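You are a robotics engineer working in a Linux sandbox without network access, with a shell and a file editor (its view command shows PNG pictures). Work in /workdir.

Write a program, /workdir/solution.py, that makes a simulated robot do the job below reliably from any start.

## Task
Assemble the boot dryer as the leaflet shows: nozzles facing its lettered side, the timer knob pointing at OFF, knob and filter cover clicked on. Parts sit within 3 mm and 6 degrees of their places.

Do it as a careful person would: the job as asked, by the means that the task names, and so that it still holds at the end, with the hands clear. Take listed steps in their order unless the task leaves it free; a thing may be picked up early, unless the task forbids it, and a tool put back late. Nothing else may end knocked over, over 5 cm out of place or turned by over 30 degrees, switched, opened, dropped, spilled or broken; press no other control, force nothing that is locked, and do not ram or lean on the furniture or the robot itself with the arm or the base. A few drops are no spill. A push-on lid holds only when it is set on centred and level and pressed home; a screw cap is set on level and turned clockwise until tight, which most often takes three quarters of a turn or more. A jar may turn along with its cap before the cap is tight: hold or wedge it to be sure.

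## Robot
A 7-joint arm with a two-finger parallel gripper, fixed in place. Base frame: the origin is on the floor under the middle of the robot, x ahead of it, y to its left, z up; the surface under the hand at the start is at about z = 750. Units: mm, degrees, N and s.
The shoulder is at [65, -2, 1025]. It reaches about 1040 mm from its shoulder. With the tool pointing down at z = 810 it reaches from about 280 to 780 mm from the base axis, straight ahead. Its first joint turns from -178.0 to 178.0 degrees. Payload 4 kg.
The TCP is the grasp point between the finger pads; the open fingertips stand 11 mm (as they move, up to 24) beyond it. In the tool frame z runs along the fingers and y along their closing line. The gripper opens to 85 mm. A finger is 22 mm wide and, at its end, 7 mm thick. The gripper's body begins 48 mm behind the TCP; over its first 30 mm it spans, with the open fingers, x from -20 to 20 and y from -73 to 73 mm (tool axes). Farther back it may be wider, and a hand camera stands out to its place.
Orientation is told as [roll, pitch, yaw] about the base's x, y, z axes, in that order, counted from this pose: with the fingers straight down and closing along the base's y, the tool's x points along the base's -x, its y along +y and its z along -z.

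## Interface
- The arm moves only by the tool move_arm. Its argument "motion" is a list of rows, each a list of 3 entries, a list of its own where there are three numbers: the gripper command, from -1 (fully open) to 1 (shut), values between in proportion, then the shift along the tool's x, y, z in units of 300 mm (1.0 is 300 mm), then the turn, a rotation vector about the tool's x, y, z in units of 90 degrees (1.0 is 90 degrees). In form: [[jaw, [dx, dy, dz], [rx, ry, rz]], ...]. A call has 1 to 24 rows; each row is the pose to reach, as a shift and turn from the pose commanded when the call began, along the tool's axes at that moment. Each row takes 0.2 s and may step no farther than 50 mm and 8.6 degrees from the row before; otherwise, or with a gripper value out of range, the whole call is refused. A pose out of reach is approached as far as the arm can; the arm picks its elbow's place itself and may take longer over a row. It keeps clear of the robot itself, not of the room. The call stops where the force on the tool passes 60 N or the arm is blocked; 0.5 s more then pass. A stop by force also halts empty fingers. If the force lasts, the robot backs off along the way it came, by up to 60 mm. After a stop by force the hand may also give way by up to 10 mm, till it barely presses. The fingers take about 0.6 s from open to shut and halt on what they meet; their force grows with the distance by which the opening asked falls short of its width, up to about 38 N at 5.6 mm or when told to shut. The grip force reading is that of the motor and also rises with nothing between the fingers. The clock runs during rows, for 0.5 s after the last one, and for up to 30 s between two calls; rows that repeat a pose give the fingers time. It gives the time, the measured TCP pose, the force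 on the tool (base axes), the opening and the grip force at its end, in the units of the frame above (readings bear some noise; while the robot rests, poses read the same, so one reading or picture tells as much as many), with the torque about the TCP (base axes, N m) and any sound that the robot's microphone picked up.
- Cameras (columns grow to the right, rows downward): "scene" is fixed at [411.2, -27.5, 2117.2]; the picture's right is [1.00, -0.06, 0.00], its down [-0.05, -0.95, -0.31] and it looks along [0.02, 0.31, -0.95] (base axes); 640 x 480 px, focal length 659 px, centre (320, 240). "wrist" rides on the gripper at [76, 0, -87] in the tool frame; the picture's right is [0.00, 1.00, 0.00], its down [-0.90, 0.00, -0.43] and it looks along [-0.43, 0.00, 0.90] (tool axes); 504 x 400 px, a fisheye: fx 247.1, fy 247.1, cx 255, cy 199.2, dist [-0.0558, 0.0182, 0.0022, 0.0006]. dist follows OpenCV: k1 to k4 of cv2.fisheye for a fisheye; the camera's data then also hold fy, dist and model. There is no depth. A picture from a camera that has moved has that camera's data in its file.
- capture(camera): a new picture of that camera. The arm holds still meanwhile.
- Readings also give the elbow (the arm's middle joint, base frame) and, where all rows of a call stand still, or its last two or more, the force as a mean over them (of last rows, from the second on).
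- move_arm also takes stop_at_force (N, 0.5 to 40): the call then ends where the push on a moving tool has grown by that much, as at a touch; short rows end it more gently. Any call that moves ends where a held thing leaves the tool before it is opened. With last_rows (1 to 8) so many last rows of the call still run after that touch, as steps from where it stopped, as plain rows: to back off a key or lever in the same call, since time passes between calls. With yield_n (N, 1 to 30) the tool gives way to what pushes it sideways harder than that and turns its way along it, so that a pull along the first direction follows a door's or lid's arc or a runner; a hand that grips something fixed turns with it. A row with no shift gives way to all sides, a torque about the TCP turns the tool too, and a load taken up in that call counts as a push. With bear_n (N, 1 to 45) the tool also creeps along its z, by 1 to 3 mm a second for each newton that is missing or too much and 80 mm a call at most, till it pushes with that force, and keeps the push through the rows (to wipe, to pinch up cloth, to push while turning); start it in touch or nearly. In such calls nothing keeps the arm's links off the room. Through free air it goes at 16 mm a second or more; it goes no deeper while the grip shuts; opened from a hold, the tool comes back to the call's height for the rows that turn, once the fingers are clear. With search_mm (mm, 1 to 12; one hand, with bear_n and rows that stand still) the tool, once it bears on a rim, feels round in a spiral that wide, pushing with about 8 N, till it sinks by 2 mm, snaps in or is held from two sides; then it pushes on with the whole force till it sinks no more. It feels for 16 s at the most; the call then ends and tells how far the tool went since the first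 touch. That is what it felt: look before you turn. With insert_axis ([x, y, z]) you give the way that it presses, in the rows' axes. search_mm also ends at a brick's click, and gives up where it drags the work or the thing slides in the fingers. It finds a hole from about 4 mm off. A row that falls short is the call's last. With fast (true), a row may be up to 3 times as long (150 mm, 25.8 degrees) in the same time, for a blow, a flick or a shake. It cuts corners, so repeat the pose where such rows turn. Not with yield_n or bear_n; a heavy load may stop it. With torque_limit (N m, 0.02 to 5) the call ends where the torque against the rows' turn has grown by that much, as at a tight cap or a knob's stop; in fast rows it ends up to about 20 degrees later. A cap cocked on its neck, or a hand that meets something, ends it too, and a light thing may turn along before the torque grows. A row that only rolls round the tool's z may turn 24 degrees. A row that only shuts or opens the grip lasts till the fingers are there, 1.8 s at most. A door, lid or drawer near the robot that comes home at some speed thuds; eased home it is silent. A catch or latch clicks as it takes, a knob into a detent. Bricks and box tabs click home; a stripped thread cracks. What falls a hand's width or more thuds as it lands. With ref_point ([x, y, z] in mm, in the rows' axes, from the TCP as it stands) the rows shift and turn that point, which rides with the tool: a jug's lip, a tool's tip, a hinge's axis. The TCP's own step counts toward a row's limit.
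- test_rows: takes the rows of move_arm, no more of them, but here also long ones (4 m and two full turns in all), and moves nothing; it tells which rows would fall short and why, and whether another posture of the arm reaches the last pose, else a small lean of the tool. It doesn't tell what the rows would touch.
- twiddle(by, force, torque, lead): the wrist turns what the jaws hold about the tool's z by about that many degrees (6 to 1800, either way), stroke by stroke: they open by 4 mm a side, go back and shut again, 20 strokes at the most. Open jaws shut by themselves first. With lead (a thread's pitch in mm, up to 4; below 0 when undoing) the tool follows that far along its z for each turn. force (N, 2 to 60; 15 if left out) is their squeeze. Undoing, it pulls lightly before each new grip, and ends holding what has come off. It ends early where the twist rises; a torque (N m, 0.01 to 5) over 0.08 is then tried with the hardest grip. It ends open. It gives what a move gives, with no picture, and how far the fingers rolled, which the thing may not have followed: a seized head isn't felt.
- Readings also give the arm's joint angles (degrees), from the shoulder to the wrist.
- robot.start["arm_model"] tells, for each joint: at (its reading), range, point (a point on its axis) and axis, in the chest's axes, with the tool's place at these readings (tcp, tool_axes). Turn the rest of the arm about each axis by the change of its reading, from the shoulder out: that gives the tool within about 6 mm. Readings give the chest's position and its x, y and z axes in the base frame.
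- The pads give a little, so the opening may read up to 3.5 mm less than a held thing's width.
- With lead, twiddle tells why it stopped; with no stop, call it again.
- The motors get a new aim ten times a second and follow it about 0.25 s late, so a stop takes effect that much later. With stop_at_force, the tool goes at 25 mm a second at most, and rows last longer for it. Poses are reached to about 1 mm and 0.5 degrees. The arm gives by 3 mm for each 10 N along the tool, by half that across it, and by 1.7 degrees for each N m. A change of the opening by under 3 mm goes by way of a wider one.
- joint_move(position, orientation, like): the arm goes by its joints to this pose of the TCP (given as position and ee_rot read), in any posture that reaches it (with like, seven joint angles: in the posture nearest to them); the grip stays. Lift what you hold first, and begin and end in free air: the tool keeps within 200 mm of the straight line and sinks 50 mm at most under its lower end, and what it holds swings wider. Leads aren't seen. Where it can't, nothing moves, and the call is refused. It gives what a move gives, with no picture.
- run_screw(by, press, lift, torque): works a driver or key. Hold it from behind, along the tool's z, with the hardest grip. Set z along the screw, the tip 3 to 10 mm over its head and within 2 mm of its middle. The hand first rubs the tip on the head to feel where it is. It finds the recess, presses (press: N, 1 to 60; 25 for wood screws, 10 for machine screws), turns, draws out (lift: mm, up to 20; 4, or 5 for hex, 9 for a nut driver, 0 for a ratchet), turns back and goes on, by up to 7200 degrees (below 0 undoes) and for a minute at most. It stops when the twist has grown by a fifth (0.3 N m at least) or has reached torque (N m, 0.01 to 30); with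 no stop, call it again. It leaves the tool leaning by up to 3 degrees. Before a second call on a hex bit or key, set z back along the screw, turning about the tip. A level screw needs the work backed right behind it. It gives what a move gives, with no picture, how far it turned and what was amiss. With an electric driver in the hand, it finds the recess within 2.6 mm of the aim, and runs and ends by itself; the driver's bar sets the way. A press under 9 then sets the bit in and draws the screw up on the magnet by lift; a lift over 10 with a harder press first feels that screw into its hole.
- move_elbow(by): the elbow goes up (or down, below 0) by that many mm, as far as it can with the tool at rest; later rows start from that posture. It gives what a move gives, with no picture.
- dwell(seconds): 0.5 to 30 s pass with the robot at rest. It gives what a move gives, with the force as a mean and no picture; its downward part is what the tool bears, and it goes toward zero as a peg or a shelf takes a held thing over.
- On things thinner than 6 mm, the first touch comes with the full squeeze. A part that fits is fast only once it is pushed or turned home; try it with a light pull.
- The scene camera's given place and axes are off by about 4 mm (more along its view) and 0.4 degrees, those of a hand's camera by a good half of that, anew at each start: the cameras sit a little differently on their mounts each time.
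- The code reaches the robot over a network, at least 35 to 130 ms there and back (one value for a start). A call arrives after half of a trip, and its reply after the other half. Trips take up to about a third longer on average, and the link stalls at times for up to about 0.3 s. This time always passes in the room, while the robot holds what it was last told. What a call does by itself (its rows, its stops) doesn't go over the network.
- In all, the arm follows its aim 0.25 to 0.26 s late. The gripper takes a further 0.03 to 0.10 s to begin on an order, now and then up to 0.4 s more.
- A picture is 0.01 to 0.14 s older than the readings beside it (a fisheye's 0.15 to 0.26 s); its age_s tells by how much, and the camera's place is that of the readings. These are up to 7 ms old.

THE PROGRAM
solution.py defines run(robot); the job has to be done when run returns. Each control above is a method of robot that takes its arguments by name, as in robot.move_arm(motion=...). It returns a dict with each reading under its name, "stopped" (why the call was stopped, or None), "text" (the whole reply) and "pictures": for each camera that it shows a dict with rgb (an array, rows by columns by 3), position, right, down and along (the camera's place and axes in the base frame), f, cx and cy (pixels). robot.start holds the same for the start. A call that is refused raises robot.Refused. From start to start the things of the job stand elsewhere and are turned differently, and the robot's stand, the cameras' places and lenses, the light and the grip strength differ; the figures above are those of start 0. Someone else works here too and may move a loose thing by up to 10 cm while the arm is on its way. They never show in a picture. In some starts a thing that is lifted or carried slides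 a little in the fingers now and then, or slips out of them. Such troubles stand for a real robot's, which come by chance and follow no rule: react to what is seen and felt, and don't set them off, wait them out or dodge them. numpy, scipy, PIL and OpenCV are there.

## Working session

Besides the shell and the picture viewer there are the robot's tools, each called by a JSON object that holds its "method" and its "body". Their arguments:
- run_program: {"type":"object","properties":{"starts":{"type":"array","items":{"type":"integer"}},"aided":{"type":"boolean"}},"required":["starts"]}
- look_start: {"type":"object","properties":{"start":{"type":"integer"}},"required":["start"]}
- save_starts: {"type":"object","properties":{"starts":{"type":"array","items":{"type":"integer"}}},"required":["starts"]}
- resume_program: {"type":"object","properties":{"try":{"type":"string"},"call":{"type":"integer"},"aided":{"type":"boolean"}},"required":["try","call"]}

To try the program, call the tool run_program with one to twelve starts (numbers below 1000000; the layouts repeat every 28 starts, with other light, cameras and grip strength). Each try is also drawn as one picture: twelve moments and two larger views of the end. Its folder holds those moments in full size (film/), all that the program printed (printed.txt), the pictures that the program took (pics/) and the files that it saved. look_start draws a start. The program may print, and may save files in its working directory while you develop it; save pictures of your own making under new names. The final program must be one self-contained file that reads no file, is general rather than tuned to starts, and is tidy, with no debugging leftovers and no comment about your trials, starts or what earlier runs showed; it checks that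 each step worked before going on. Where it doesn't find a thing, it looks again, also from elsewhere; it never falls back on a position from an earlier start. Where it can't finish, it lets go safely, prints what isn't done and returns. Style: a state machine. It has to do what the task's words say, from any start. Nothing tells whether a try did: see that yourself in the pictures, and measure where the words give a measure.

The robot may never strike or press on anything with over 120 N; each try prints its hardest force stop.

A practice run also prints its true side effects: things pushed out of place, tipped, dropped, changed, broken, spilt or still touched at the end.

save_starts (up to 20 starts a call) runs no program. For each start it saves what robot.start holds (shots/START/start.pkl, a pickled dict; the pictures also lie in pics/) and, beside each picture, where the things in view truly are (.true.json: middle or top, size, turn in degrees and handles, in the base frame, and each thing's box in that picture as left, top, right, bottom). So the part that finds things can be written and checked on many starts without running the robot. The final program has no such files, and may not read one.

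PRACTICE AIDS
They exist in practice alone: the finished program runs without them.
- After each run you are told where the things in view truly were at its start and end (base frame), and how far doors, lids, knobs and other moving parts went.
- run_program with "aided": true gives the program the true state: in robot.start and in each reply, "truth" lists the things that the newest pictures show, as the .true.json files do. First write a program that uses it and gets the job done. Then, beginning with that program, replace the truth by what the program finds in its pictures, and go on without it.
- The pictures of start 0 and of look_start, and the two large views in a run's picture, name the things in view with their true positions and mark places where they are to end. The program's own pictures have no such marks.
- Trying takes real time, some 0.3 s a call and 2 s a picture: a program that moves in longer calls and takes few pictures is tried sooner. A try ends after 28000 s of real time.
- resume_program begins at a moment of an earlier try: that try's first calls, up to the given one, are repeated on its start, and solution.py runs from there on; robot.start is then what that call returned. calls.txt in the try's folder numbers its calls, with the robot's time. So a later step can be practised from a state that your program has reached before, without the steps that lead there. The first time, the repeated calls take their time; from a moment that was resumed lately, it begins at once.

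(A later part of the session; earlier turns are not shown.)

```bash
cd /workdir && ls && wc -l src/*.py && cat build.sh && ls runs | tail -20
```

```text
__pycache__
build.sh
c1.py
c2.py
c3.py
cal0.pkl
cal_base.py
calib.py
data_a.pkl
data_c.pkl
det.sh
det2.sh
ds
dsl.py
e1.py
e2.py
e3.py
e4.py
ed.py
exp
explore_lib.py
final_022.py
fit0.py
lib.py
mg.py
mk2.py
mk3.py
mkdata.py
mont.py
o1
o2
p1.py
p2.py
p3.py
pics
raw.py
runs
shots
show.py
show2.py
solution.py
src
src_v1
src_v2
src_v3
start0
t1.py
t10.py
t11.py
t12.py
t13.out
t13.py
t14.py
t15.py
t16.py
t17.py
t18.py
t19.py
t2.py
t20.py
t21.py
t22.py
t23.py
t24.py
t25.py
t26.py
t27.py
t28.py
t29.py
t3.py
t30.py
t31.py
t32.py
t33.py
t34.py
t35.py
t36.py
t37.py
t38.py
t39.py
t4.cache
t4.py
t5.py
t6.py
t7.py
t8.py
t9.py
tl.py
tmp
truth.py
v
vis0.py
    93 src/10_geom.py
   117 src/20_mesh.py
   220 src/30_kit.py
   269 src/40_vision.py
   241 src/45_find.py
   176 src/47_fallen.py
   211 src/60_arm.py
   169 src/65_scene.py
   421 src/70_plan.py
   641 src/80_job.py
  2558 total
#!/bin/bash
cd /workdir; cat src/*.py > solution.py
if [ "$1" = dev ]; then cat exp/shim.py $2 >> solution.py; fi
python -m py_compile solution.py && wc -l solution.py
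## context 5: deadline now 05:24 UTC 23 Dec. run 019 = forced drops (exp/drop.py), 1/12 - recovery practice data
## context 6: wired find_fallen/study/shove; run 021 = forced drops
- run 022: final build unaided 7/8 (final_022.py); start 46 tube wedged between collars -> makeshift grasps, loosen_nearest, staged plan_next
021_start36
021_start37
021_start38
021_start39
022_start40
022_start41
022_start42
022_start44
022_start45
022_start46
022_start47
022_start49
023_start28
023_start30
023_start32
023_start33
023_start34
023_start35
023_start37
023_start46
```

```bash
cd /workdir && cat src/80_job.py
```

```text
# ----------------------------------------------------------------------------
# The job, as a state machine. Each state is a method that returns the next state.
# ----------------------------------------------------------------------------

TABLE_HEIGHT = 750.0
SURVEY_HALF = 520.0
CONVINCING, LIKELY, DOUBTFUL = 0.48, 0.40, 0.27
AIM_TOLERANCE = 3.0
FREE_STEP, LOADED_STEP = 40.0, 20.0     # per row
MOST_SETBACKS = 20                      # for one seat
MOST_SETBACKS_IN_ALL = 60
TRIES_PER_GRASP = 3
ALL_ROUND = ((-15, 10, 100), (0, 40, 0), (0, 0, 0), (15, 10, -100))     # from the left, near, far and right


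class State(Enum):
    UNFOLD = auto()
    FIND_BASE = auto()
    SURVEY = auto()
    CHOOSE = auto()
    SEARCH = auto()
    FIND_DRYER = auto()
    SHOVE = auto()
    APPROACH = auto()
    GRASP = auto()
    CARRY = auto()
    ALIGN = auto()
    MEASURE = auto()
    REPLAN = auto()
    LOWER = auto()
    TURN = auto()
    PRESS = auto()
    RELEASE = auto()
    INSPECT = auto()
    REVIEW = auto()
    GIVE_UP = auto()
    WITHDRAW = auto()
    DONE = auto()


class Assembly:
    def __init__(self, robot):
        self.arm, self.scene = Arm(robot), Scene()
        self.reach = self.arm.reach
        self.move = None        # the transfer in progress
        self.push = None        # the shove in progress
        self.gauge = None       # only while a part is in the hand
        self.views = []         # of the part that is about to be grasped
        self.hints = []         # places to look at for missing parts
        self.misses = 0         # failed tries to seat the part with this grasp
        self.setbacks = 0       # since the last part was fitted
        self.all_setbacks = 0
        self.swept = False      # the whole table has been searched, and a part is still missing
        self.searches = 0       # in vain, for the part that is needed next
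        self.reviews = 0

    def run(self):
        state = State.UNFOLD
        while state is not State.DONE:
            try:
                state = getattr(self, state.name.lower())()
            except self.arm.robot.Refused as refusal:
                ending = state in (State.GIVE_UP, State.WITHDRAW)
                state = State.DONE if ending else self.setback(f"a call was refused: {refusal}", State.GIVE_UP)

    def setback(self, what, then):
        """Tell of a mishap or an extra step. There is a limit to them."""
        print(f"{what.capitalize()}.")
        self.setbacks += 1
        self.all_setbacks += 1
        return State.GIVE_UP if self.setbacks > MOST_SETBACKS or self.all_setbacks > MOST_SETBACKS_IN_ALL else then

    # ---- moving ------------------------------------------------------------

    @property
    def holding(self):
        return self.gauge is not None

    def planner(self):
        return Planner(self.reach, self.scene, self.move.part if self.holding else None)

    def travel(self, goal):
        arm, may_untangle = self.arm, True
        if self.holding:
            step, opening, grip = LOADED_STEP, self.move.part.kind.width, self.move.grip
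        else:
            step, opening, grip = FREE_STEP, FULL_OPENING * (1 - arm.jaw) / 2, None
        while not arm.follow(self.planner().route(arm.tool, goal, opening, step, grip), step + 5):
            if not may_untangle or not arm.tangled:
                return False
            self.rise(max(self.scene.floor + SURVEY_HEIGHT - arm.tool[2, 3], 0))
            arm.jump(self.reach.attainable(arm.tool))
            may_untangle = False
        arm.raise_elbow() if self.holding else arm.mend_posture()
        return arm.follow([goal], step)

    def back_away(self):
        self.arm.follow([self.reach.attainable(backed_off(self.arm.tool, WITHDRAWAL))], LOADED_STEP)

    def rise(self, height):
        self.arm.follow([self.reach.attainable(shifted(self.arm.tool, height * UP))], LOADED_STEP)

    def let_go(self):
        self.arm.ease_off()
        self.arm.grip(self.move.part.kind.width + 12)
        self.gauge = None
        self.back_away()

    def still_holding(self):
        return self.arm.opening > self.move.part.kind.width - 8

    def dropped(self):
        part, arm = self.move.part, self.arm
        self.gauge, taken_from = None, part.centre
        part.frame = arm.tool @ self.move.grip
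        self.lose(part)
        self.hints.append(taken_from)
        arm.grip(FULL_OPENING)
        self.back_away()
        return self.setback(f"the {part.kind.name} slipped out of the fingers", State.CHOOSE)

    # ---- looking -----------------------------------------------------------

    def look_at(self, target, distance, styles):
        views = []
        if not self.holding:
            self.arm.set_opening(FULL_OPENING)
        for tool in self.planner().viewpoints(target, distance, styles):
            if self.travel(tool):
                views.append(self.arm.look())
        return views

    def look_from_above(self, *polar):
        arm, goal = self.arm, self.reach.attainable(self.reach.from_polar(*polar))
        raised = self.reach.attainable(shifted(arm.tool, max(goal[2, 3] - arm.tool[2, 3], 0) * UP))
        if not arm.follow([raised, *self.reach.arc(raised, goal)]):
            arm.jump(goal)
        arm.mend_posture()
        return arm.look()

    def ranked(self, matches):
        """The matches for which there is room, with their scores lowered for doubts, the best first."""
        matches = [(score - self.scene.doubt(part), part) for score, part in matches if self.scene.has_room_for(part)]
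        return sorted((match for match in matches if match[0] > DOUBTFUL), key=lambda match: -match[0])

    def take_stock(self, views):
        """Note the parts that stand round the base, the things that look like them, and doubtful places."""
        scene, middle = self.scene, self.scene.base[:3, 3]
        for kind in (NOZZLE, COVER, EXTENSION, TUBE, FILTER, KNOB):
            matches = self.ranked(find_upright(views, kind, middle, SURVEY_HALF, scene.floor, scene.bodies()))
            for score, part in sorted(matches, key=lambda match: flat_distance(match[1].centre, middle) / 2000 - match[0]):
                if not scene.has_room_for(part):
                    continue
                if scene.missing(kind) <= 0:
                    scene.refuted.append(part.centre)
                elif score > CONVINCING:
                    scene.add(part)
                else:
                    self.hints.append(part.centre)

    def sightings(self, views, kind, middle, half):
        """Where the views may show a missing part in any pose, as (score, thing), the best first."""
        scene, others = self.scene, self.scene.bodies()
        relief = Relief(scene, scene.points())
        matches = find_upright(views, kind, middle, half, scene.floor, others)
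        if flat_distance(middle, scene.base[:3, 3]) < half + DECK_HALF.max():
            on_deck = find_upright(views, kind, scene.base[:3, 3], DECK_HALF.max(), scene.floor + DECK_HEIGHT, others)
            matches += [(score, part) for score, part in on_deck
                        if flat_distance(part.centre, middle) < half and relief.supports(part)]
        matches += find_fallen(views, kind, middle, half, relief, others)
        for seat in scene.open_seats():
            if seat.kind is kind and flat_distance(scene.place_of(seat)[:3, 3], middle) < half:
                part = Thing(kind, scene.place_of(seat), True)
                rim, seen = quality(views, (WELL_RIM, scene.base))
                matches.append(((0.75 - rim) * min(seen, 1), part) if kind is FILTER else rated(views, part, others))
        return self.ranked(matches)

    def study(self, suspect):
        """Look at a supposed part from close by, and add the part that is really there."""
        scene, kind = self.scene, suspect.kind
        scene.loose.append(suspect)
        views = self.look_at(suspect.centre, 220, ALL_ROUND)
        scene.loose.remove(suspect)
        for score, part in self.sightings(views, kind, suspect.centre, 60)[:1] if views else []:
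            if score > LIKELY - 0.06 * self.searches:
                facing = max(views, key=lambda view: abs(unit(view.eye - part.centre) @ part.frame[:3, 2]))
                part.frame = right_way_round(facing, part)
                return scene.add(part)
        scene.unconfirmed.append(suspect.centre)

    def lose(self, part):
        """Forget where a part is, and note where to look for it."""
        scene = self.scene
        scene.ceiling = max(0 if scene.complete else scene.ceiling, part.centre[2] + part.kind.shape.radius)
        scene.loose.remove(part)
        self.hints.insert(0, part.centre)

    def held_bodies(self, view):
        return [(self.move.part.kind.shape, view.tool @ self.move.grip)] if self.holding else []

    def parts_in_place(self, views, focus):
        """Check the loose parts around focus against new pictures; follow or forget those that have moved."""
        scene, unchanged = self.scene, True
        for part in [part for part in scene.loose if flat_distance(part.centre, focus) < 190]:
            others = scene.bodies(part)
            _, score, seen = refit(views, part, others)
            if seen < 0.6 or score > DOUBTFUL:
                continue
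            unchanged = False
            starts = turned_about(part.frame, part.centre, span(0 if part.upright else 10, 5))
            moved = replace(part, frame=scan(views, part.kind.shape, starts, 24, 3, others)[0])
            score, moved = polished(views, rated(views, moved, others), others)
            if score > CONVINCING and not part.propped:
                part.frame = moved.frame
            else:
                print(f"The {part.kind.name} is no longer where it was.")
                self.lose(part)
        return unchanged

    def dryer_in_place(self, views, about=None):
        """Check the dryer against new pictures; with about, also refine its pose around that point."""
        scene = self.scene
        others = scene.bodies(self.move.part if self.holding else None)[1:] + self.held_bodies(views[0])
        pivot = scene.base if about is None else pose(about)
        frame = fit(views, scene.dryer, pivot, [3, 3, 0, 0, 0, 1], others)
        score, seen = quality(views, (scene.dryer[0], frame), others)
        if about is not None and score > CONVINCING and seen > 0.4:
            self.relocate_dryer(frame)
        return score > DOUBTFUL or seen < 0.4

    def relocate_dryer(self, frame):
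        if self.move and self.move.seat:
            self.move.goal = frame @ inverse(self.scene.base) @ self.move.goal
        self.scene.base = frame

    def seated_pose(self, views, seat):
        """The pose of the part in a seat, or None if the views do not show it there."""
        kind, frame, others = seat.kind, self.scene.place_of(seat), self.scene.bodies()
        if kind is FILTER:      # it shows only by hiding the well's rim
            score, seen = quality(views, (WELL_RIM, self.scene.base))
            return frame if score < 0.55 and seen > 0.3 else None
        if kind is NOZZLE:
            frame = scan(views, kind.shape, turned_about(frame, frame[:3, 3], span(40, 5)), 0, 2, others)[0]
        frame = fit(views, (kind.shape, frame), frame, [0.6, 0.6, 0.6, 0.3, 0.3, 5 * (kind is NOZZLE)], others)
        score, seen = quality(views, (kind.shape, frame), others)
        if score < DOUBTFUL and seen > 0.5:
            return None
        aims = [pointer_heading(view, frame) for view in views] if kind is KNOB else []
        aims = [wrap(aim + 90) for aim in aims if aim is not None]
        return frame @ pose(rotation=yawed(np.median(aims))) if aims else frame

    def fault_at(self, views, seat):
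        """What is wrong with the part in a seat, or None. A part that points the wrong way counts as loose."""
        scene = self.scene
        frame = self.seated_pose(views, seat)
        if frame is None:
            scene.loose.append(Thing(seat.kind, shifted(scene.place_of(seat), seat.depth * UP)))
            self.lose(scene.loose[-1])
            return f"the {seat.kind.name} is not in its seat"
        askew = wrap(heading(frame[:, 0]) - heading(scene.base[:, 0]))
        if seat.kind.directed and abs(askew) > AIM_TOLERANCE:
            scene.add(Thing(seat.kind, frame))
            return f"the {seat.kind.name} is turned by {askew:.0f} degrees"
        return None

    # ---- states: finding things --------------------------------------------

    def unfold(self):
        """Rise above everything on the table and turn the camera outward."""
        arm = self.arm
        arm.look()
        arm.follow([shifted(arm.tool, max(TABLE_HEIGHT + SURVEY_HEIGHT + 60 - arm.tool[2, 3], 0) * UP)])
        bearing = self.reach.polar(arm.tool)[0]
        for distance in (450, 400, 500):
            if arm.jump(self.reach.from_polar(bearing, distance, TABLE_HEIGHT + SURVEY_HEIGHT + 50, 0, 30)):
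                break
        return State.FIND_BASE

    def find_base(self):
        bearing = self.reach.polar(self.arm.tool)[0]
        for outward, change in itertools.product((30, 45), (0, 35, -35, -70, 70, 105, -105)):
            polar = np.clip(bearing + change, -165, 165), 450, TABLE_HEIGHT + SURVEY_HEIGHT + 30, 0, outward
            self.arm.jump(self.reach.from_polar(*polar))
            self.scene.base = find_base([self.look_from_above(*polar)], TABLE_HEIGHT)
            if self.scene.base is not None:
                return State.SURVEY
        return self.setback("the base was not found", State.GIVE_UP)

    def survey(self):
        """Look all round the base, calibrate the camera on it, and map the table."""
        scene, lens = self.scene, self.arm.lens
        bearing, distance = self.reach.polar(scene.base @ pose(rotation=TOOL_DOWN))[:2]
        aside, height = np.degrees(220 / distance), scene.floor + SURVEY_HEIGHT
        views = [self.look_from_above(bearing + side * aside, reach, height, 0, outward, twist)
                 for side, reach, outward, twist in (
                     (0, distance - 80, 15, 100), (1, distance - 120, 25, 0), (1.2, 330, 15, 0), (-1.2, 330, 15, 0),
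                     (-1, distance - 120, 25, 0), (0, distance - 80, 15, -100), (0, distance - 150, 25, 0))]
        base = find_base(views[-1:], scene.floor)
        if base is None:
            return self.setback("the base is no longer where it was", State.FIND_BASE)

        def calibrate(frame, pictures):
            return fit(pictures, (BASE.shape, frame), frame, [20, 20, 10, 0, 0, 10], reaches=(5, 3, 2, 1.5, 1.5),
                       lens_slack=[3, 3, 3, 0.4, 0.4, 0.4, 0.5])

        scene.base = calibrate(base, views)
        scene.leaflet = find_leaflet([views[k] for k in (0, 1, 4, 5)], scene.base)
        scene.base = calibrate(scene.base, views + self.look_at(
            apply(scene.base, (0, 0, DECK_HEIGHT)), 230, ((0, 30, 0), (20, 10, 120), (-20, 10, -120))))
        if quality(views, scene.dryer)[0] < 0.6:
< truncated lines 311-336 >
...           if views := self.look_at(target, 320 - 60 * self.searches, ALL_ROUND):
                if not self.dryer_in_place(views):
                    return State.FIND_DRYER
                self.parts_in_place(views, target)
                self.gather(views, target)
        self.hints, self.swept = [], not scene.complete
        if found():
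            return State.CHOOSE
        self.searches += 1
        scene.unconfirmed.clear()
        return self.setback(f"the {kind.name} was not found", State.SEARCH if self.searches < 2 else State.GIVE_UP)

    def gather(self, views, middle):
        """Add the missing parts that the views show, after a close look at any that does not stand in plain sight."""
        scene, studied = self.scene, []
        for kind in [kind for kind in PART_KINDS if scene.missing(kind) > 0]:
            for score, part in self.sightings(views, kind, middle, 260):
                fresh = scene.has_room_for(part) and all(flat_distance(part.centre, place) > 40 for place in studied)
                if fresh and scene.missing(kind) > 0 and len(studied) < 3:
                    if score > 0.6 and part.upright and not part.propped:
                        scene.add(part)
                    else:
                        studied.append(part.centre)
                        self.study(part)

    def find_dryer(self):
        scene = self.scene
        for distance, styles in ((380, ALL_ROUND[:2]), (450, ALL_ROUND[2:])):
            views = self.look_at(apply(scene.base, (0, 0, DECK_HEIGHT)), distance, styles)
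            frame = find_dryer(views, scene.dryer, [body for view in views for body in self.held_bodies(view)])
            if frame is not None:
                self.relocate_dryer(frame)
                return self.setback("the dryer had to be found again", State.REPLAN if self.holding else State.CHOOSE)
        return self.setback("the dryer was not found again", State.GIVE_UP)

    # ---- states: taking a part ---------------------------------------------

    def choose(self):
        """Pick the next seat in the leaflet's order, and a part and a grasp for it. Fallen parts come first."""
        scene, seats = self.scene, self.scene.open_seats()
        if not seats:
            return State.REVIEW
        parts = [part for part in scene.loose if part.kind is seats[0].kind]
        if not parts or self.hints and not scene.complete:
            return State.SEARCH
        astray = [part for part in scene.loose
                  if (scene.on_deck(part.centre) or not part.upright) and (part in parts or not part.parked)]
        parts = sorted(astray, key=lambda part: part.upright)[:1] or parts
        part = parts[0]
        if part.kind is not seats[0].kind:
            seats = [seat for seat in SEATS if seat.kind is part.kind and seat not in scene.filled]
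        if scene.on_deck(part.centre):
            seat = min(seats, key=lambda seat: flat_distance(scene.place_of(seat)[:3, 3], part.centre))
        else:
            seat = max(seats, key=lambda seat: flat_distance(scene.place_of(seat)[:3, 3], self.reach.shoulder))
        plan = plan_next(self.reach, scene, parts, seat)
        if (plan is None or plan.cost > 2 * CLEARING_COST) and not part.upright and len(astray) == 1:
            if scene.loosen_nearest(part.centre):
                return self.setback(f"a fitted part is in the way of the {part.kind.name}", State.CHOOSE)
        if plan is None:
            return self.setback(f"there is no way to take the {part.kind.name} to its place", State.GIVE_UP)
        if isinstance(plan, Shove):
            self.push = plan
            return State.SHOVE
        self.move = plan
        return State.APPROACH

    def shove(self):
        """Push a part gently out of a place where the fingers cannot take it."""
        arm, push, part = self.arm, self.push, self.push.part
        arm.set_opening(0)
        if self.travel(self.planner().standoff(push.start)):
            if not self.parts_in_place([arm.look()], part.centre):
                return self.setback("things have moved", State.CHOOSE)
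            self.scene.tried.append(push.start[:3, 3])
            if arm.follow([push.start], 10, stop_at_force=4):
                arm.follow([shifted(push.start, push.shift)], 4, stop_at_force=4)
                part.frame = shifted(part.frame, arm.tool[:3, 3] - push.start[:3, 3])
                arm.follow([shifted(arm.tool, -5 * unit(push.shift))], stop_at_force=4)
            else:
                self.scene.note_obstacle(arm.tool, 0)
        self.back_away()
        self.lose(part)
        return self.setback(f"the {part.kind.name} lay where it could not be grasped", State.CHOOSE)

    def approach(self):
        """Go to just behind the grasp and check the part and its neighbours from there."""
        move, part, scene = self.move, self.move.part, self.scene
        self.arm.set_opening(move.opening)
        if not self.travel(self.planner().standoff(move.pick)):
            self.back_away()
            return self.setback(f"the way to the {part.kind.name} is blocked", State.CHOOSE)
        view = self.arm.look()
        if not self.dryer_in_place([view]):
            return State.FIND_DRYER
        if not self.parts_in_place([view], part.centre):
            return self.setback("things have moved", State.CHOOSE)
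        planned, self.views = part.frame, [view]
        part.frame = refit(self.views, part, scene.bodies(part))[0]
        part.frame = right_way_round(view, part)
        if part.kind is KNOB and part.upright:
            aim = pointer_heading(view, part.frame)
            if aim is None:
                scene.set_aside(part)
                self.hints = [scene.base[:3, 3]]
                return self.setback("this red thing has no pointer", State.CHOOSE)
            part.frame = part.frame @ pose(rotation=yawed(aim + 90))
        change = inverse(planned) @ part.frame
        if np.linalg.norm(change[:3, 3]) > 5 or np.linalg.norm(turn_vector(change)) > 5:
            return State.CHOOSE
        return State.GRASP

    def grasp(self):
        arm, move, part = self.arm, self.move, self.move.part
        self.scene.tried.append(move.pick[:3, 3])
        if not arm.follow([move.pick], 10, stop_at_force=6):
            self.scene.note_obstacle(arm.tool, move.opening)
            self.back_away()
            return self.setback(f"the fingers met something beside the {part.kind.name}", State.CHOOSE)
        view = arm.look()
        others = self.scene.bodies(part)
        part.frame = refit(self.views + [view], part, others)[0]
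        _, score, seen = refit([view], part, others)
        if score < DOUBTFUL and seen > 0.4:
            self.back_away()
            self.lose(part)
            return self.setback(f"the {part.kind.name} is not between the fingers", State.CHOOSE)
        if np.linalg.norm(move.pick[:3, 3] - arm.tool[:3, 3]) > 1.2:
            arm.follow([move.pick], 3, stop_at_force=6)
        arm.grip(0)
        if abs(arm.opening - part.kind.width) > 5:
            arm.grip(move.opening)
            self.back_away()
            self.lose(part)
            self.scene.unconfirmed += [part.centre] * part.propped
            return self.setback(f"the fingers did not close on the {part.kind.name} as they should", State.CHOOSE)
        self.scene.tried.pop()
        grip = inverse(arm.tool) @ part.frame
        grip[1, 3] = move.grip[1, 3]
        self.gauge, self.misses, arm.clicked = GripGauge(arm.look(), part, grip), 0, False
        move.grip = self.gauge.first_grip
        if move.grip is not grip:
            return self.setback(f"the {part.kind.name} has shifted as the fingers closed", State.REPLAN)
        in_its_seat = move.seat and np.linalg.norm(part.frame[:3, 3] - move.goal[:3, 3]) < 3 and part.upright
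        return State.TURN if in_its_seat and (part.kind.directed or part.kind.clicks) else State.CARRY

    # ---- states: putting it in its place -----------------------------------

    def carry(self):
        arrived = self.travel(self.move.hover)
        if not self.still_holding():
            return self.dropped()
        if not arrived:
            self.rise(40)
            return self.setback("the way to the place is blocked", State.CARRY)
        return State.ALIGN

    def align(self):
        """Check the part in the hand and its place in one picture."""
        move = self.move
        view = self.arm.look()
        if not self.gauge.confirms(view, move.grip):
            return State.MEASURE
        aim = pointer_heading(view.of_held_part(), move.grip) if move.part.kind is KNOB else None
        if aim is not None:
            move.grip = move.grip @ pose(rotation=yawed(aim + 90))
            if abs(wrap(aim + 90)) > 8:
                return self.setback("the knob has turned in the fingers", State.REPLAN)
        return State.LOWER if not move.seat or self.dryer_in_place([view], move.goal[:3, 3]) else State.FIND_DRYER

    def measure(self):
        """Find out how the part sits in the fingers now."""
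        move = self.move
        self.travel(self.planner().against_table(self.arm.tool, move.grip))
        if not self.still_holding():
            return self.dropped()
        grip = self.gauge.measure(self.arm.look(), move.grip)
        if grip is not None:
            move.grip = grip
            return self.setback(f"the {move.part.kind.name} has slid in the fingers", State.REPLAN)
        self.travel(move.hover)
        return State.LOWER if self.still_holding() else self.dropped()

    def replan(self):
        """Find a way on for a part that the hand no longer holds as planned: to its seat, else to the table."""
        move, planner = self.move, self.planner()
        move.part.frame = self.arm.tool @ move.grip
        for seat in (move.seat if self.misses < TRIES_PER_GRASP else None, None):
            if (seat or planner.spots) and (new := planner.as_held(move, seat)).cost < NO_WAY:
                self.move = new
                return State.CARRY
        return self.setback(f"the {move.part.kind.name} cannot be put down as it is held", State.GIVE_UP)

    def lower(self):
        """Feel the part down into its seat, or onto the table."""
        arm, move, kind, seat = self.arm, self.move, self.move.part.kind, self.move.seat
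        fall = 0 if seat and kind.clicks else self.planner().let_go_heights(move.release[None])[0]
        arm.settle(shifted(move.release, max(seat.hover if seat else 5, fall) * UP))

        def remaining():
            return arm.tool[2, 3] - move.release[2, 3] - fall

        def caught():
            return seat and self.still_holding() and not arm.clicked and remaining() > 3 + 2 * kind.clicks

        if self.still_holding():
            arm.push_down(remaining() + 1.5, 5, 1.5)
        if caught():
            arm.push_down(remaining() + 1.5, 8)
        if caught():
            arm.feel_down(8, 5)
        if not self.still_holding():
            return self.dropped()
        if seat and kind.clicks:
            return State.PRESS if remaining() < 6 else self.missed()
        return State.RELEASE if not seat or remaining() < max(3, seat.depth - 8 - fall) else self.missed()

    def missed(self):
        self.arm.follow([self.move.hover], 5, stop_at_force=20)
        if not self.still_holding():
            return self.dropped()
        self.misses += 1
        return self.setback(f"the {self.move.part.kind.name} did not go home",
                            State.MEASURE if self.misses < TRIES_PER_GRASP else State.REPLAN)

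    def turn(self):
        """Turn a part that is already in its seat to where it should point."""
        move = self.move
        if move.part.kind.directed:
            angle = wrap(heading(move.goal[:, 0]) - heading(move.part.frame[:, 0]))
            steps = np.linspace(0, angle, int(abs(angle) / 3) + 2)[1:]
            self.arm.follow(turned_about(self.arm.tool, move.part.frame[:3, 3], steps), torque_limit=0.5)
        if move.part.kind.clicks:
            self.arm.push_down(6, 14)
        return State.RELEASE

    def press(self):
        """Press the cover or the knob on until it clicks."""
        for force in (14, 20, 26):
            if not self.arm.clicked:
                self.arm.push_down(0.3 * force + 1, force)
        if not self.still_holding():
            return self.dropped()
        return State.RELEASE if self.arm.clicked else self.missed()

    def release(self):
        self.let_go()
        return State.INSPECT

    def inspect(self):
        move, part, scene = self.move, self.move.part, self.scene
        view = self.arm.look()
        if move.seat is None:
            part.frame, part.propped, part.parked = move.goal, False, True
            part.frame = refit([view], part, scene.bodies(part))[0]
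            self.parts_in_place([view], part.centre)
            return self.setback(f"the {part.kind.name} had to be set down on the way", State.CHOOSE)
        scene.loose.remove(part)
        fault = self.fault_at([view], move.seat)
        if fault:
            return self.setback(fault, State.CHOOSE)
        scene.filled.append(move.seat)
        scene.tried.clear()
        self.setbacks = self.searches = 0
        print(f"Fitted: {part.kind.name} ({len(scene.filled)} of {len(SEATS)}).")
        return State.CHOOSE

    # ---- states: ending ----------------------------------------------------

    def review(self):
        """Look the finished dryer over from all sides."""
        scene = self.scene
        self.reviews += 1
        views = self.look_at(apply(scene.base, (0, 0, 130)), 300, ALL_ROUND)
        if views and not self.dryer_in_place(views):
            return State.FIND_DRYER
        for seat in reversed(SEATS):
            if seat.kind in (NOZZLE, KNOB, COVER):
                scene.filled.remove(seat)
                fault = self.fault_at(views, seat)
                if fault:
                    return self.setback(fault, State.CHOOSE if self.reviews < 4 else State.GIVE_UP)
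                scene.filled.append(seat)
        print("The boot dryer is assembled.")
        return State.WITHDRAW

    def give_up(self):
        """Set down what the hand holds, and tell what is left."""
        arm, scene = self.arm, self.scene
        if self.holding:
            for spot in self.planner().spots[:1]:
                self.travel(self.reach.attainable(pose((*spot[:2], scene.floor + 150), arm.tool[:3, :3])))
            arm.push_down(arm.tool[2, 3] - scene.floor, 4, 3)
            self.let_go()
        print("Not done: " + ", ".join(seat.kind.name for seat in SEATS if seat not in scene.filled) + ".")
        return State.WITHDRAW

    def withdraw(self):
        if self.scene.base is not None:
            bearing = heading(self.scene.base[:3, 3] - self.reach.shoulder)
            self.travel(self.reach.from_polar(bearing, 380, self.scene.floor + SURVEY_HEIGHT + 50, 0, 20))
        return State.DONE


def run(robot):
    Assembly(robot).run()
```

```bash
cd /workdir && cat exp/drop.py && cat exp/shim.py && ./build.sh dev exp/drop.py && df -h . | tail -1 && free -m && nproc
```

```text
# ---- practice: let go of a carried part now and then ----
P_DROP=0.25; LATE=0.25
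def hook(rec,job):
    rng=np.random.default_rng(int(abs(rec.start['position'][0]*1000+rec.start['wrist_force'][0]*10)))
    travel=job.travel; holding=job.still_holding; gone=[False]
    def still():
        g=gone[0]; gone[0]=False
        return holding() and not g
    def maybe(goal):
        arm=job.arm
        if rec.state!='carry' or not job.move.seat or job.setbacks>0 or rng.random()>P_DROP: return travel(goal)
        w=job.move.part.kind.width
        path=job.planner().route(arm.tool,goal,w,LOADED_STEP,job.move.grip)+[goal]; rows=[]
        for p in path: rows+=straight(rows[-1] if rows else arm.tool,p,LOADED_STEP+5)
        k=int(rng.integers(max(2,int(LATE*len(rows))),max(len(rows)-2,int(LATE*len(rows))+3))); rows=(rows+rows[-1:]*3)[:k+3]
        if len(rows)>20: arm.follow(rows[:-12],LOADED_STEP+6); rows=rows[-12:]
        back=inverse(arm.tool); jaws=[arm.jaw]*(len(rows)-3)+[1-2*(w+5)/85]*3
        arm.reading=rec.move_arm(motion=[[float(j),((back@p)[:3,3]/300).tolist(),(turn_vector(back@p)/90).tolist()] for j,p in zip(jaws,rows)])
        c=apply(arm.tool@job.move.grip,job.move.part.kind.shape.centre)
        print('   FORCED DROP',job.move.part.kind.name,'over',apply(inverse(job.scene.base),c).round(),'#%d'%len(rec.log))
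        arm.grip(w+8); gone[0]=True
        return False
    job.travel=maybe; job.still_holding=still


# ---- development shim ----
import pickle as _pk, time as _time, traceback as _tb
_NAMES={'grey air tube':TUBE,'orange nozzle':NOZZLE,'teal extension tube':EXTENSION,'black odour filter':FILTER,'blue filter cover':COVER,'red timer knob':KNOB}
_SEATS=list(SEATS)
class _Rec:
    def __init__(s,robot):
        s._r=robot; s.start=robot.start; s.Refused=robot.Refused; s.log=[('start',None,robot.start,None)]; s.job=None; s.truth=None; s.state=None; s.at=0
    def __getattr__(s,name):
        def call(**kw):
            if len(s.log)>1100: raise RuntimeError('call limit')
            r=getattr(s._r,name)(**kw); j=s.job
            ctx=dict(state=s.state)
            if name=='capture':
                s.truth=r.get('truth'); s.tool=j.arm.tool
                ctx.update(lens=j.arm.lens.copy(),width=j.arm.opening,base=j.scene.base,leaflet=j.scene.leaflet,filled=[_SEATS.index(x) for x in j.scene.filled],loose=[(PART_KINDS.index(p.kind),p.frame) for p in j.scene.loose],holding=j.holding,
                           move=j.move and dict(kind=PART_KINDS.index(j.move.part.kind),frame=j.move.part.frame,grip=j.move.grip,goal=j.move.goal,seat=j.move.seat and _SEATS.index(j.move.seat)))
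            else:
                extra=[l for l in r['text'].split('\n') if l.split(':')[0] not in('clock','position','ee_rot','wrist_force','wrist_torque','width','gripper_force','joint angles','elbow','chest position','chest axes','mean force','stops so far') and not l.startswith('joints allow') and l.strip()]
                extra=[l.split(';')[0].replace('the force on the tool changed by as much as was asked','touch').replace('the tool went since the first touch','went').replace('it sank and bears again, or is held from two sides','sank').replace('stopped in row','stop') for l in extra]
                m=j.move; ctx.update(aim=m and m.release,offset=j.arm.offset)
                if extra or r['stopped']:
                    print('      #%d'%len(s.log),s.state,name if name!='move_arm' else '',*[k[0]+'%.0f'%v for k,v in kw.items() if k in('stop_at_force','bear_n')],'Fz%.0f'%r['wrist_force'][2],*extra,
                          np.round(r['position']+j.arm.offset-m.release[:3,3],1) if m and s.state in('lower','press') else '')
            keep=r
            if name=='capture':
                import io; from PIL import Image as _I; b=io.BytesIO(); _I.fromarray(np.asarray(r['pictures']['wrist']['rgb'],np.uint8)).save(b,'PNG',compress_level=1)
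                open('pics.bin','ab').write(b.getvalue()); keep=dict(r,pictures={'wrist':dict(r['pictures']['wrist'],rgb=None,png=(s.at,len(b.getvalue())))}); s.at+=len(b.getvalue())
            s.log.append((name,kw,keep,ctx)); return r
        return call
def _true_err(rec,kind,frame):
    T=[t for t in rec.truth or [] if _NAMES.get(t['name']) is kind]
    if not T: return ''
    c=apply(frame,(0,-9.5,41.5) if kind is NOZZLE else (0,0,kind.shape.centre[2]))
    t=min(T,key=lambda t:np.linalg.norm(c-t['centre']))
    return 'err %s yaw %s tilt %.1f/%s'%(np.round(c-t['centre'],1),'%.0f'%wrap(heading(frame[:,0])-t['yaw']) if kind.directed else '-',tilt_of(frame),t['tilt'])
def _loc(job,p): return apply(inverse(job.scene.base),np.array(p,float)).round().astype(int)
def run(robot):
    np.set_printoptions(suppress=True,linewidth=200)
    rec=_Rec(robot); job=rec.job=Assembly(rec); G=globals()
    def traced(name):
        f=getattr(job,name)
        def g():
            rec.state=name; known=list(job.scene.loose); t=_time.process_time(); r=f(); dt=_time.process_time()-t; m=job.move
            if name=='survey': print('   lens',job.arm.lens.round(2),'base',job.scene.base[:3,3].round(1),round(heading(job.scene.base[:,0]),1),'leaflet',job.scene.leaflet is not None,'parts',len(job.scene.loose),'clutter',len(job.scene.clutter))
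            if name=='search':
                for p in job.scene.loose:
                    if p not in known: print('      found',p.kind.name,_loc(job,p.centre),'P'*p.propped,_true_err(rec,p.kind,p.frame))
            if name=='choose' and r is State.SHOVE: print('   plan SHOVE',job.push.part.kind.name,job.push.shift.round(),'cost %.1f lean %.0f'%(job.push.cost,180-tilt_of(job.push.start)),'#%d'%len(rec.log))
            if name=='give_up':
                for t in rec.truth or []:
                    if t['name'] in _NAMES and t.get('tilt',0)>4: print('      truly',t['name'],_loc(job,t['centre']),t['tilt'])
            if name=='choose' and r is State.APPROACH: print('   plan',m.part.kind.name,_loc(job,m.part.centre),'tilt %.0f'%tilt_of(m.part.frame),'->',m.seat.at if m.seat else '%s t%.0f'%(_loc(job,m.goal[:3,3])[:2],tilt_of(m.goal)),'cost %.1f lean %.0f/%.0f'%(m.cost,180-tilt_of(m.pick),180-tilt_of(m.release)),'open',m.opening,'#%d'%len(rec.log))
            if name=='align' and r is State.LOWER and rec.truth and job.holding:
                c=apply(rec.tool@m.grip,(0,-9.5,41.5) if m.part.kind is NOZZLE else (0,0,m.part.kind.shape.centre[2])); T=[t for t in rec.truth if _NAMES.get(t['name']) is m.part.kind]
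                if T and min(np.linalg.norm(c-t['centre']) for t in T)>4.5: print('      UNSEEN SLIDE',_true_err(rec,m.part.kind,rec.tool@m.grip),'#%d'%len(rec.log))
            if dt>15 or name in('search','find_dryer','give_up','turn','review'): print('   ',name,'->',r.name,'%.0fs cpu'%dt,'#%d'%len(rec.log))
            return r
        setattr(job,name,g)
    for st in State:
        if st is not State.DONE: traced(st.name.lower())
    _sight=job.sightings
    def _sg(views,kind,middle,half):
        r=_sight(views,kind,middle,half)
        if half<100 or not r or r[0][0]<.6: print('      study' if half<100 else '      sight',kind.name,_loc(job,middle)[:2],len(views),'%.2f %s'%(r[0][0],_true_err(rec,kind,r[0][1].frame)) if r else '-','#%d'%len(rec.log))
        return r
    job.sightings=_sg
    _measure=GripGauge.measure
    def _mg(self,view,grip):
        r=_measure(self,view,grip); g=grip if r is None else r; ch=g@inverse(grip); kind=self.kind
        print('      measure',(g[:3,3]-grip[:3,3]).round(1),turn_vector(ch).round(1),_true_err(rec,kind,view.tool@g),'#%d'%(len(rec.log)-1)); return r
    GripGauge.measure=_mg
    if 'hook' in G: hook(rec,job)
    import builtins; out=open('details.txt','w'); G['print']=lambda *a: None if str(a[0]).startswith('Fitted') else builtins.print(*(('!',) if str(a[0])[0]!=' ' else ()),*a,file=out,flush=True)
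    try: job.run()
    except Exception: builtins.print(_tb.format_exc()[-400:]); print(_tb.format_exc())
    finally:
        GripGauge.measure=_measure
        _pk.dump(rec.log,open('log.pkl','wb'))
    G['print']=builtins.print
    print('filled',len(job.scene.filled),'clock',job.arm.reading['clock'],'cpu %.0f'%_time.process_time(),'MB',__import__('resource').getrusage(0).ru_maxrss//1024)
2665 solution.py
/dev/vda        252G  5.1G   77G   7% /
               total        used        free      shared  buff/cache   available
Mem:            3984         333        3279          13         604        3651
Swap:              0           0           0
2
```

```bash
cd /workdir && sed -n 305,342p src/80_job.py; cat src/65_scene.py
```

```text
        scene.base = calibrate(base, views)
        scene.leaflet = find_leaflet([views[k] for k in (0, 1, 4, 5)], scene.base)
        scene.base = calibrate(scene.base, views + self.look_at(
            apply(scene.base, (0, 0, DECK_HEIGHT)), 230, ((0, 30, 0), (20, 10, 120), (-20, 10, -120))))
        if quality(views, scene.dryer)[0] < 0.6:
            lens[:] = 0
            return self.setback("the pictures of the base do not agree", State.SURVEY)
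        fixed = scene.bodies()
        self.take_stock(views)
        scene.map_table(TableMap(views, scene.base[:3, 3], SURVEY_HALF, scene.floor, fixed))
        return State.CHOOSE

    def search(self):
        """Look for missing parts: first where they were last seen, then all round the base."""
        def found():
            return any(part.kind is kind for part in scene.loose)

        scene, visited = self.scene, []
        kind = scene.open_seats()[0].kind
        around = [apply(scene.base, yawed(angle) @ (radius, 0, 0)) for radius in (220, 420) for angle in range(0, 360, 45)]
        around.sort(key=lambda place: flat_distance(place, self.hints[0] if self.hints else scene.base[:3, 3]))
        hinted = len(self.hints)
        for count, place in enumerate(self.hints + around + [scene.base[:3, 3]]):
            if scene.complete or self.swept and found() and count >= hinted:
                break
            target = np.r_[place[:2], scene.floor + DECK_HEIGHT * scene.on_deck(place)]
            reachable = scene.inside(target) > -FARTHEST_ASTRAY * 0.7 and 200 < flat_distance(target, self.reach.shoulder) < 1000
            if not reachable or any(flat_distance(target, other) < 90 for other in visited):
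                continue
            visited.append(target)
            if views := self.look_at(target, 320 - 60 * self.searches, ALL_ROUND):
                if not self.dryer_in_place(views):
                    return State.FIND_DRYER
                self.parts_in_place(views, target)
                self.gather(views, target)
        self.hints, self.swept = [], not scene.complete
        if found():
# ----------------------------------------------------------------------------
# What is known of the table.
# ----------------------------------------------------------------------------

CLUTTER_HEIGHT = 40.0
FARTHEST_ASTRAY = 250.0     # beyond the kit's area
RELIEF_HALF, RELIEF_CELL = 800.0, 2.0


def disc(radius, cell):
    return cv2.getStructuringElement(cv2.MORPH_ELLIPSE, (2 * int(radius / cell) + 1,) * 2)


@dataclass
class Scene:
    base: np.ndarray = None
    leaflet: np.ndarray = None
    loose: list = field(default_factory=list)
    filled: list = field(default_factory=list)
    clutter: np.ndarray = field(default_factory=lambda: np.zeros((0, 3)))
    refuted: list = field(default_factory=list)     # places where something only looked like a part
    unconfirmed: list = field(default_factory=list)     # places where a closer look did not bear a part out
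    tried: list = field(default_factory=list)       # places of the tool in shoves and failed grasps
    borders: np.ndarray = None      # of the area that the kit stands on, which is surely table
    ceiling: float = 0.0            # no lost part can reach higher

    @property
    def floor(self):
        return self.base[2, 3]

    @property
    def dryer(self):
        return dryer_shape(tuple(self.filled)), self.base

    def bodies(self, without=None):
        leaflet = [] if self.leaflet is None else [(LEAFLET.shape, self.leaflet)]
        return [self.dryer, *leaflet, *(part.body for part in self.loose if part is not without)]

    def points(self, without=None):
        return np.vstack([apply(frame, shape.cloud) for shape, frame in self.bodies(without)])

    def place_of(self, seat):
        return self.base @ seat.frame

    def open_seats(self):
        """The empty seats of the first unfinished step."""
        remaining = ([seat for seat in step if seat not in self.filled] for step in STEPS)
        return next((seats for seats in remaining if seats), [])

    def missing(self, kind):
        needed = sum(seat.kind is kind for seat in SEATS if seat not in self.filled)
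        return needed - sum(part.kind is kind for part in self.loose)

    @property
    def complete(self):
        return all(self.missing(kind) <= 0 for kind in PART_KINDS)

    def on_deck(self, point):
        return bool(np.all(np.abs(apply(inverse(self.base), point)[:2]) < DECK_HALF + 5))

    def inside(self, points):
        """How far the points lie within the kit's area."""
        return -np.max(points[..., :2] @ self.borders[:, :2].T + self.borders[:, 2], -1)

    def doubt(self, part):
        """How much less a match counts for what is known of its place."""
        cluttered = np.sum(flat_distance(self.clutter, part.centre) < 12) > 15
        return 0.12 * cluttered + 0.15 * sum(np.linalg.norm(part.centre - place) < 10
                                             for place in self.refuted + self.unconfirmed)

    def has_room_for(self, part):
        """Whether a part could be there, given the table and the other things."""
        seated = [Thing(seat.kind, self.place_of(seat)) for seat in self.filled]
        buried = self.on_deck(part.centre) and part.centre[2] < self.floor + DECK_HEIGHT
        astray = self.borders is not None and self.inside(part.centre) < -FARTHEST_ASTRAY
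        return not buried and not astray and all(
            np.linalg.norm(part.centre - other.centre) > 28 for other in self.loose + seated)

    def add(self, part):
        self.loose.append(part)
        self.clutter = self.clutter[flat_distance(self.clutter, part.centre) > part.kind.shape.radius]

    def loosen_nearest(self, place):
        """Count as loose the nearest seated part that can be lifted off. False if there is none."""
        tops = {seat.at: seat for seat in sorted(self.filled, key=lambda seat: seat.height) if seat.at in SOCKETS}
        for seat in sorted(tops.values(), key=lambda seat: flat_distance(self.place_of(seat)[:3, 3], place))[:1]:
            if flat_distance(self.place_of(seat)[:3, 3], place) < 140:
                self.filled.remove(seat)
                self.loose.append(Thing(seat.kind, self.place_of(seat)))
                return True
        return False

    def set_aside(self, part):
        """Treat something that was taken for a part as clutter."""
        self.loose.remove(part)
        self.refuted.append(part.centre)
        self.clutter = np.vstack([self.clutter, apply(part.frame, part.kind.shape.cloud)])

    def note_obstacle(self, tool, opening):
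        tips = [(0, side * (opening / 2 + 4), tip_length(opening)) for side in (-1, 1)]
        self.clutter = np.vstack([self.clutter, apply(tool, tips)])

    def map_table(self, table):
        """Note the kit's area, and the things on the table that are no part of the kit."""
        fixed = [apply(frame, shape.corners) for shape, frame in self.bodies()[:len(self.bodies()) - len(self.loose)]]
        self.borders = ConvexHull(np.vstack([*fixed, *(part.centre for part in self.loose)])[:, :2]).equations
        covered = np.zeros(table.times_seen.shape, np.uint8)
        for part in self.loose:
            cells = (apply(part.frame, part.kind.shape.corners) - table.points[0, 0])[:, :2] / CELL
            cv2.fillConvexPoly(covered, cv2.convexHull(cells.round().astype(np.int32)), 1)
        bare, covered = table.bare(), cv2.dilate(covered, disc(14, CELL)) > 0
        labels = cv2.connectedComponents(cv2.erode(np.uint8(bare), disc(4, CELL)))[1]
        near_base = (flat_distance(table.points, self.base[:3, 3]) < 200) & (labels > 0)
        top = np.uint8(labels == np.bincount(labels[near_base], minlength=2)[1:].argmax() + 1)
        outline = cv2.fillConvexPoly(np.zeros_like(top), cv2.convexHull(cv2.findNonZero(top)), 1) > 0
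        strange = np.uint8(outline & ~bare & ~covered & (table.times_seen > 1))
        self.clutter = table.points[cv2.morphologyEx(strange, cv2.MORPH_OPEN, disc(8, CELL)) > 0] + CLUTTER_HEIGHT * UP


class Relief:
    """How high things stand on the table, on a grid."""

    def __init__(self, scene, points):
        self.floor, self.corner = scene.floor, scene.base[:2, 3] - RELIEF_HALF
        self.heights = np.zeros((int(2 * RELIEF_HALF / RELIEF_CELL),) * 2, np.float32)
        np.maximum.at(self.heights, self.cells(points), points[:, 2] - self.floor)
        self.heights = cv2.morphologyEx(self.heights, cv2.MORPH_CLOSE, disc(8, RELIEF_CELL))
        self._grown = {}

    def cells(self, points):
        index = np.clip((points[..., :2] - self.corner) / RELIEF_CELL, 0, len(self.heights) - 1).astype(np.int32)
        return index[..., 1], index[..., 0]

    def shortfall(self, points, margin):
        """How far each set of points would have to rise to clear everything by the margin."""
        if margin not in self._grown:
            raised = np.where(self.heights > 0, self.heights + np.float32(0.7 * margin), np.float32(2.5))
            self._grown[margin] = cv2.dilate(raised, disc(margin, RELIEF_CELL)) + np.float32(self.floor)
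        return (self._grown[margin][self.cells(points)] - points[..., 2]).max(-1)

    def resting_heights(self, points, middle, ticks):
        """The height of the origin of a cloud of points that is let down at each place of a square grid."""
        points = points[np.argsort(points[:, 2])]
        points = points[np.unique((points[:, :2] / 5).round(), axis=0, return_index=True)[1]]
        stride = round((ticks[1] - ticks[0]) / RELIEF_CELL)
        padded, size = np.pad(self.heights, 200), stride * len(ticks)
        corners = np.int32((points[:, :2] + middle[:2] + ticks[0] - self.corner) / RELIEF_CELL) + 200
        heights = np.zeros((len(ticks),) * 2, np.float32)
        for (column, row), depth in zip(corners, np.float32(points[:, 2])):
            np.maximum(heights, padded[row:row + size:stride, column:column + size:stride] - depth, out=heights)
        return heights + self.floor

    def gaps(self, points):
        return points[:, 2] - self.floor - self.heights[self.cells(points)]

    def burial(self, points):
        """The share of the points that lie inside of things."""
        return np.mean(self.gaps(points) < -4)

    def supports(self, part):
        """Whether the part rests on what is there, neither floating nor buried."""
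        points = apply(part.frame, part.kind.shape.cloud)
        return self.gaps(points).min() < 8 and self.burial(points) < 0.4

    def room(self, points):
        """The distance from each point to the nearest thing."""
        return cv2.distanceTransform(np.uint8(self.heights == 0), cv2.DIST_L2, 5)[self.cells(points)] * RELIEF_CELL
```

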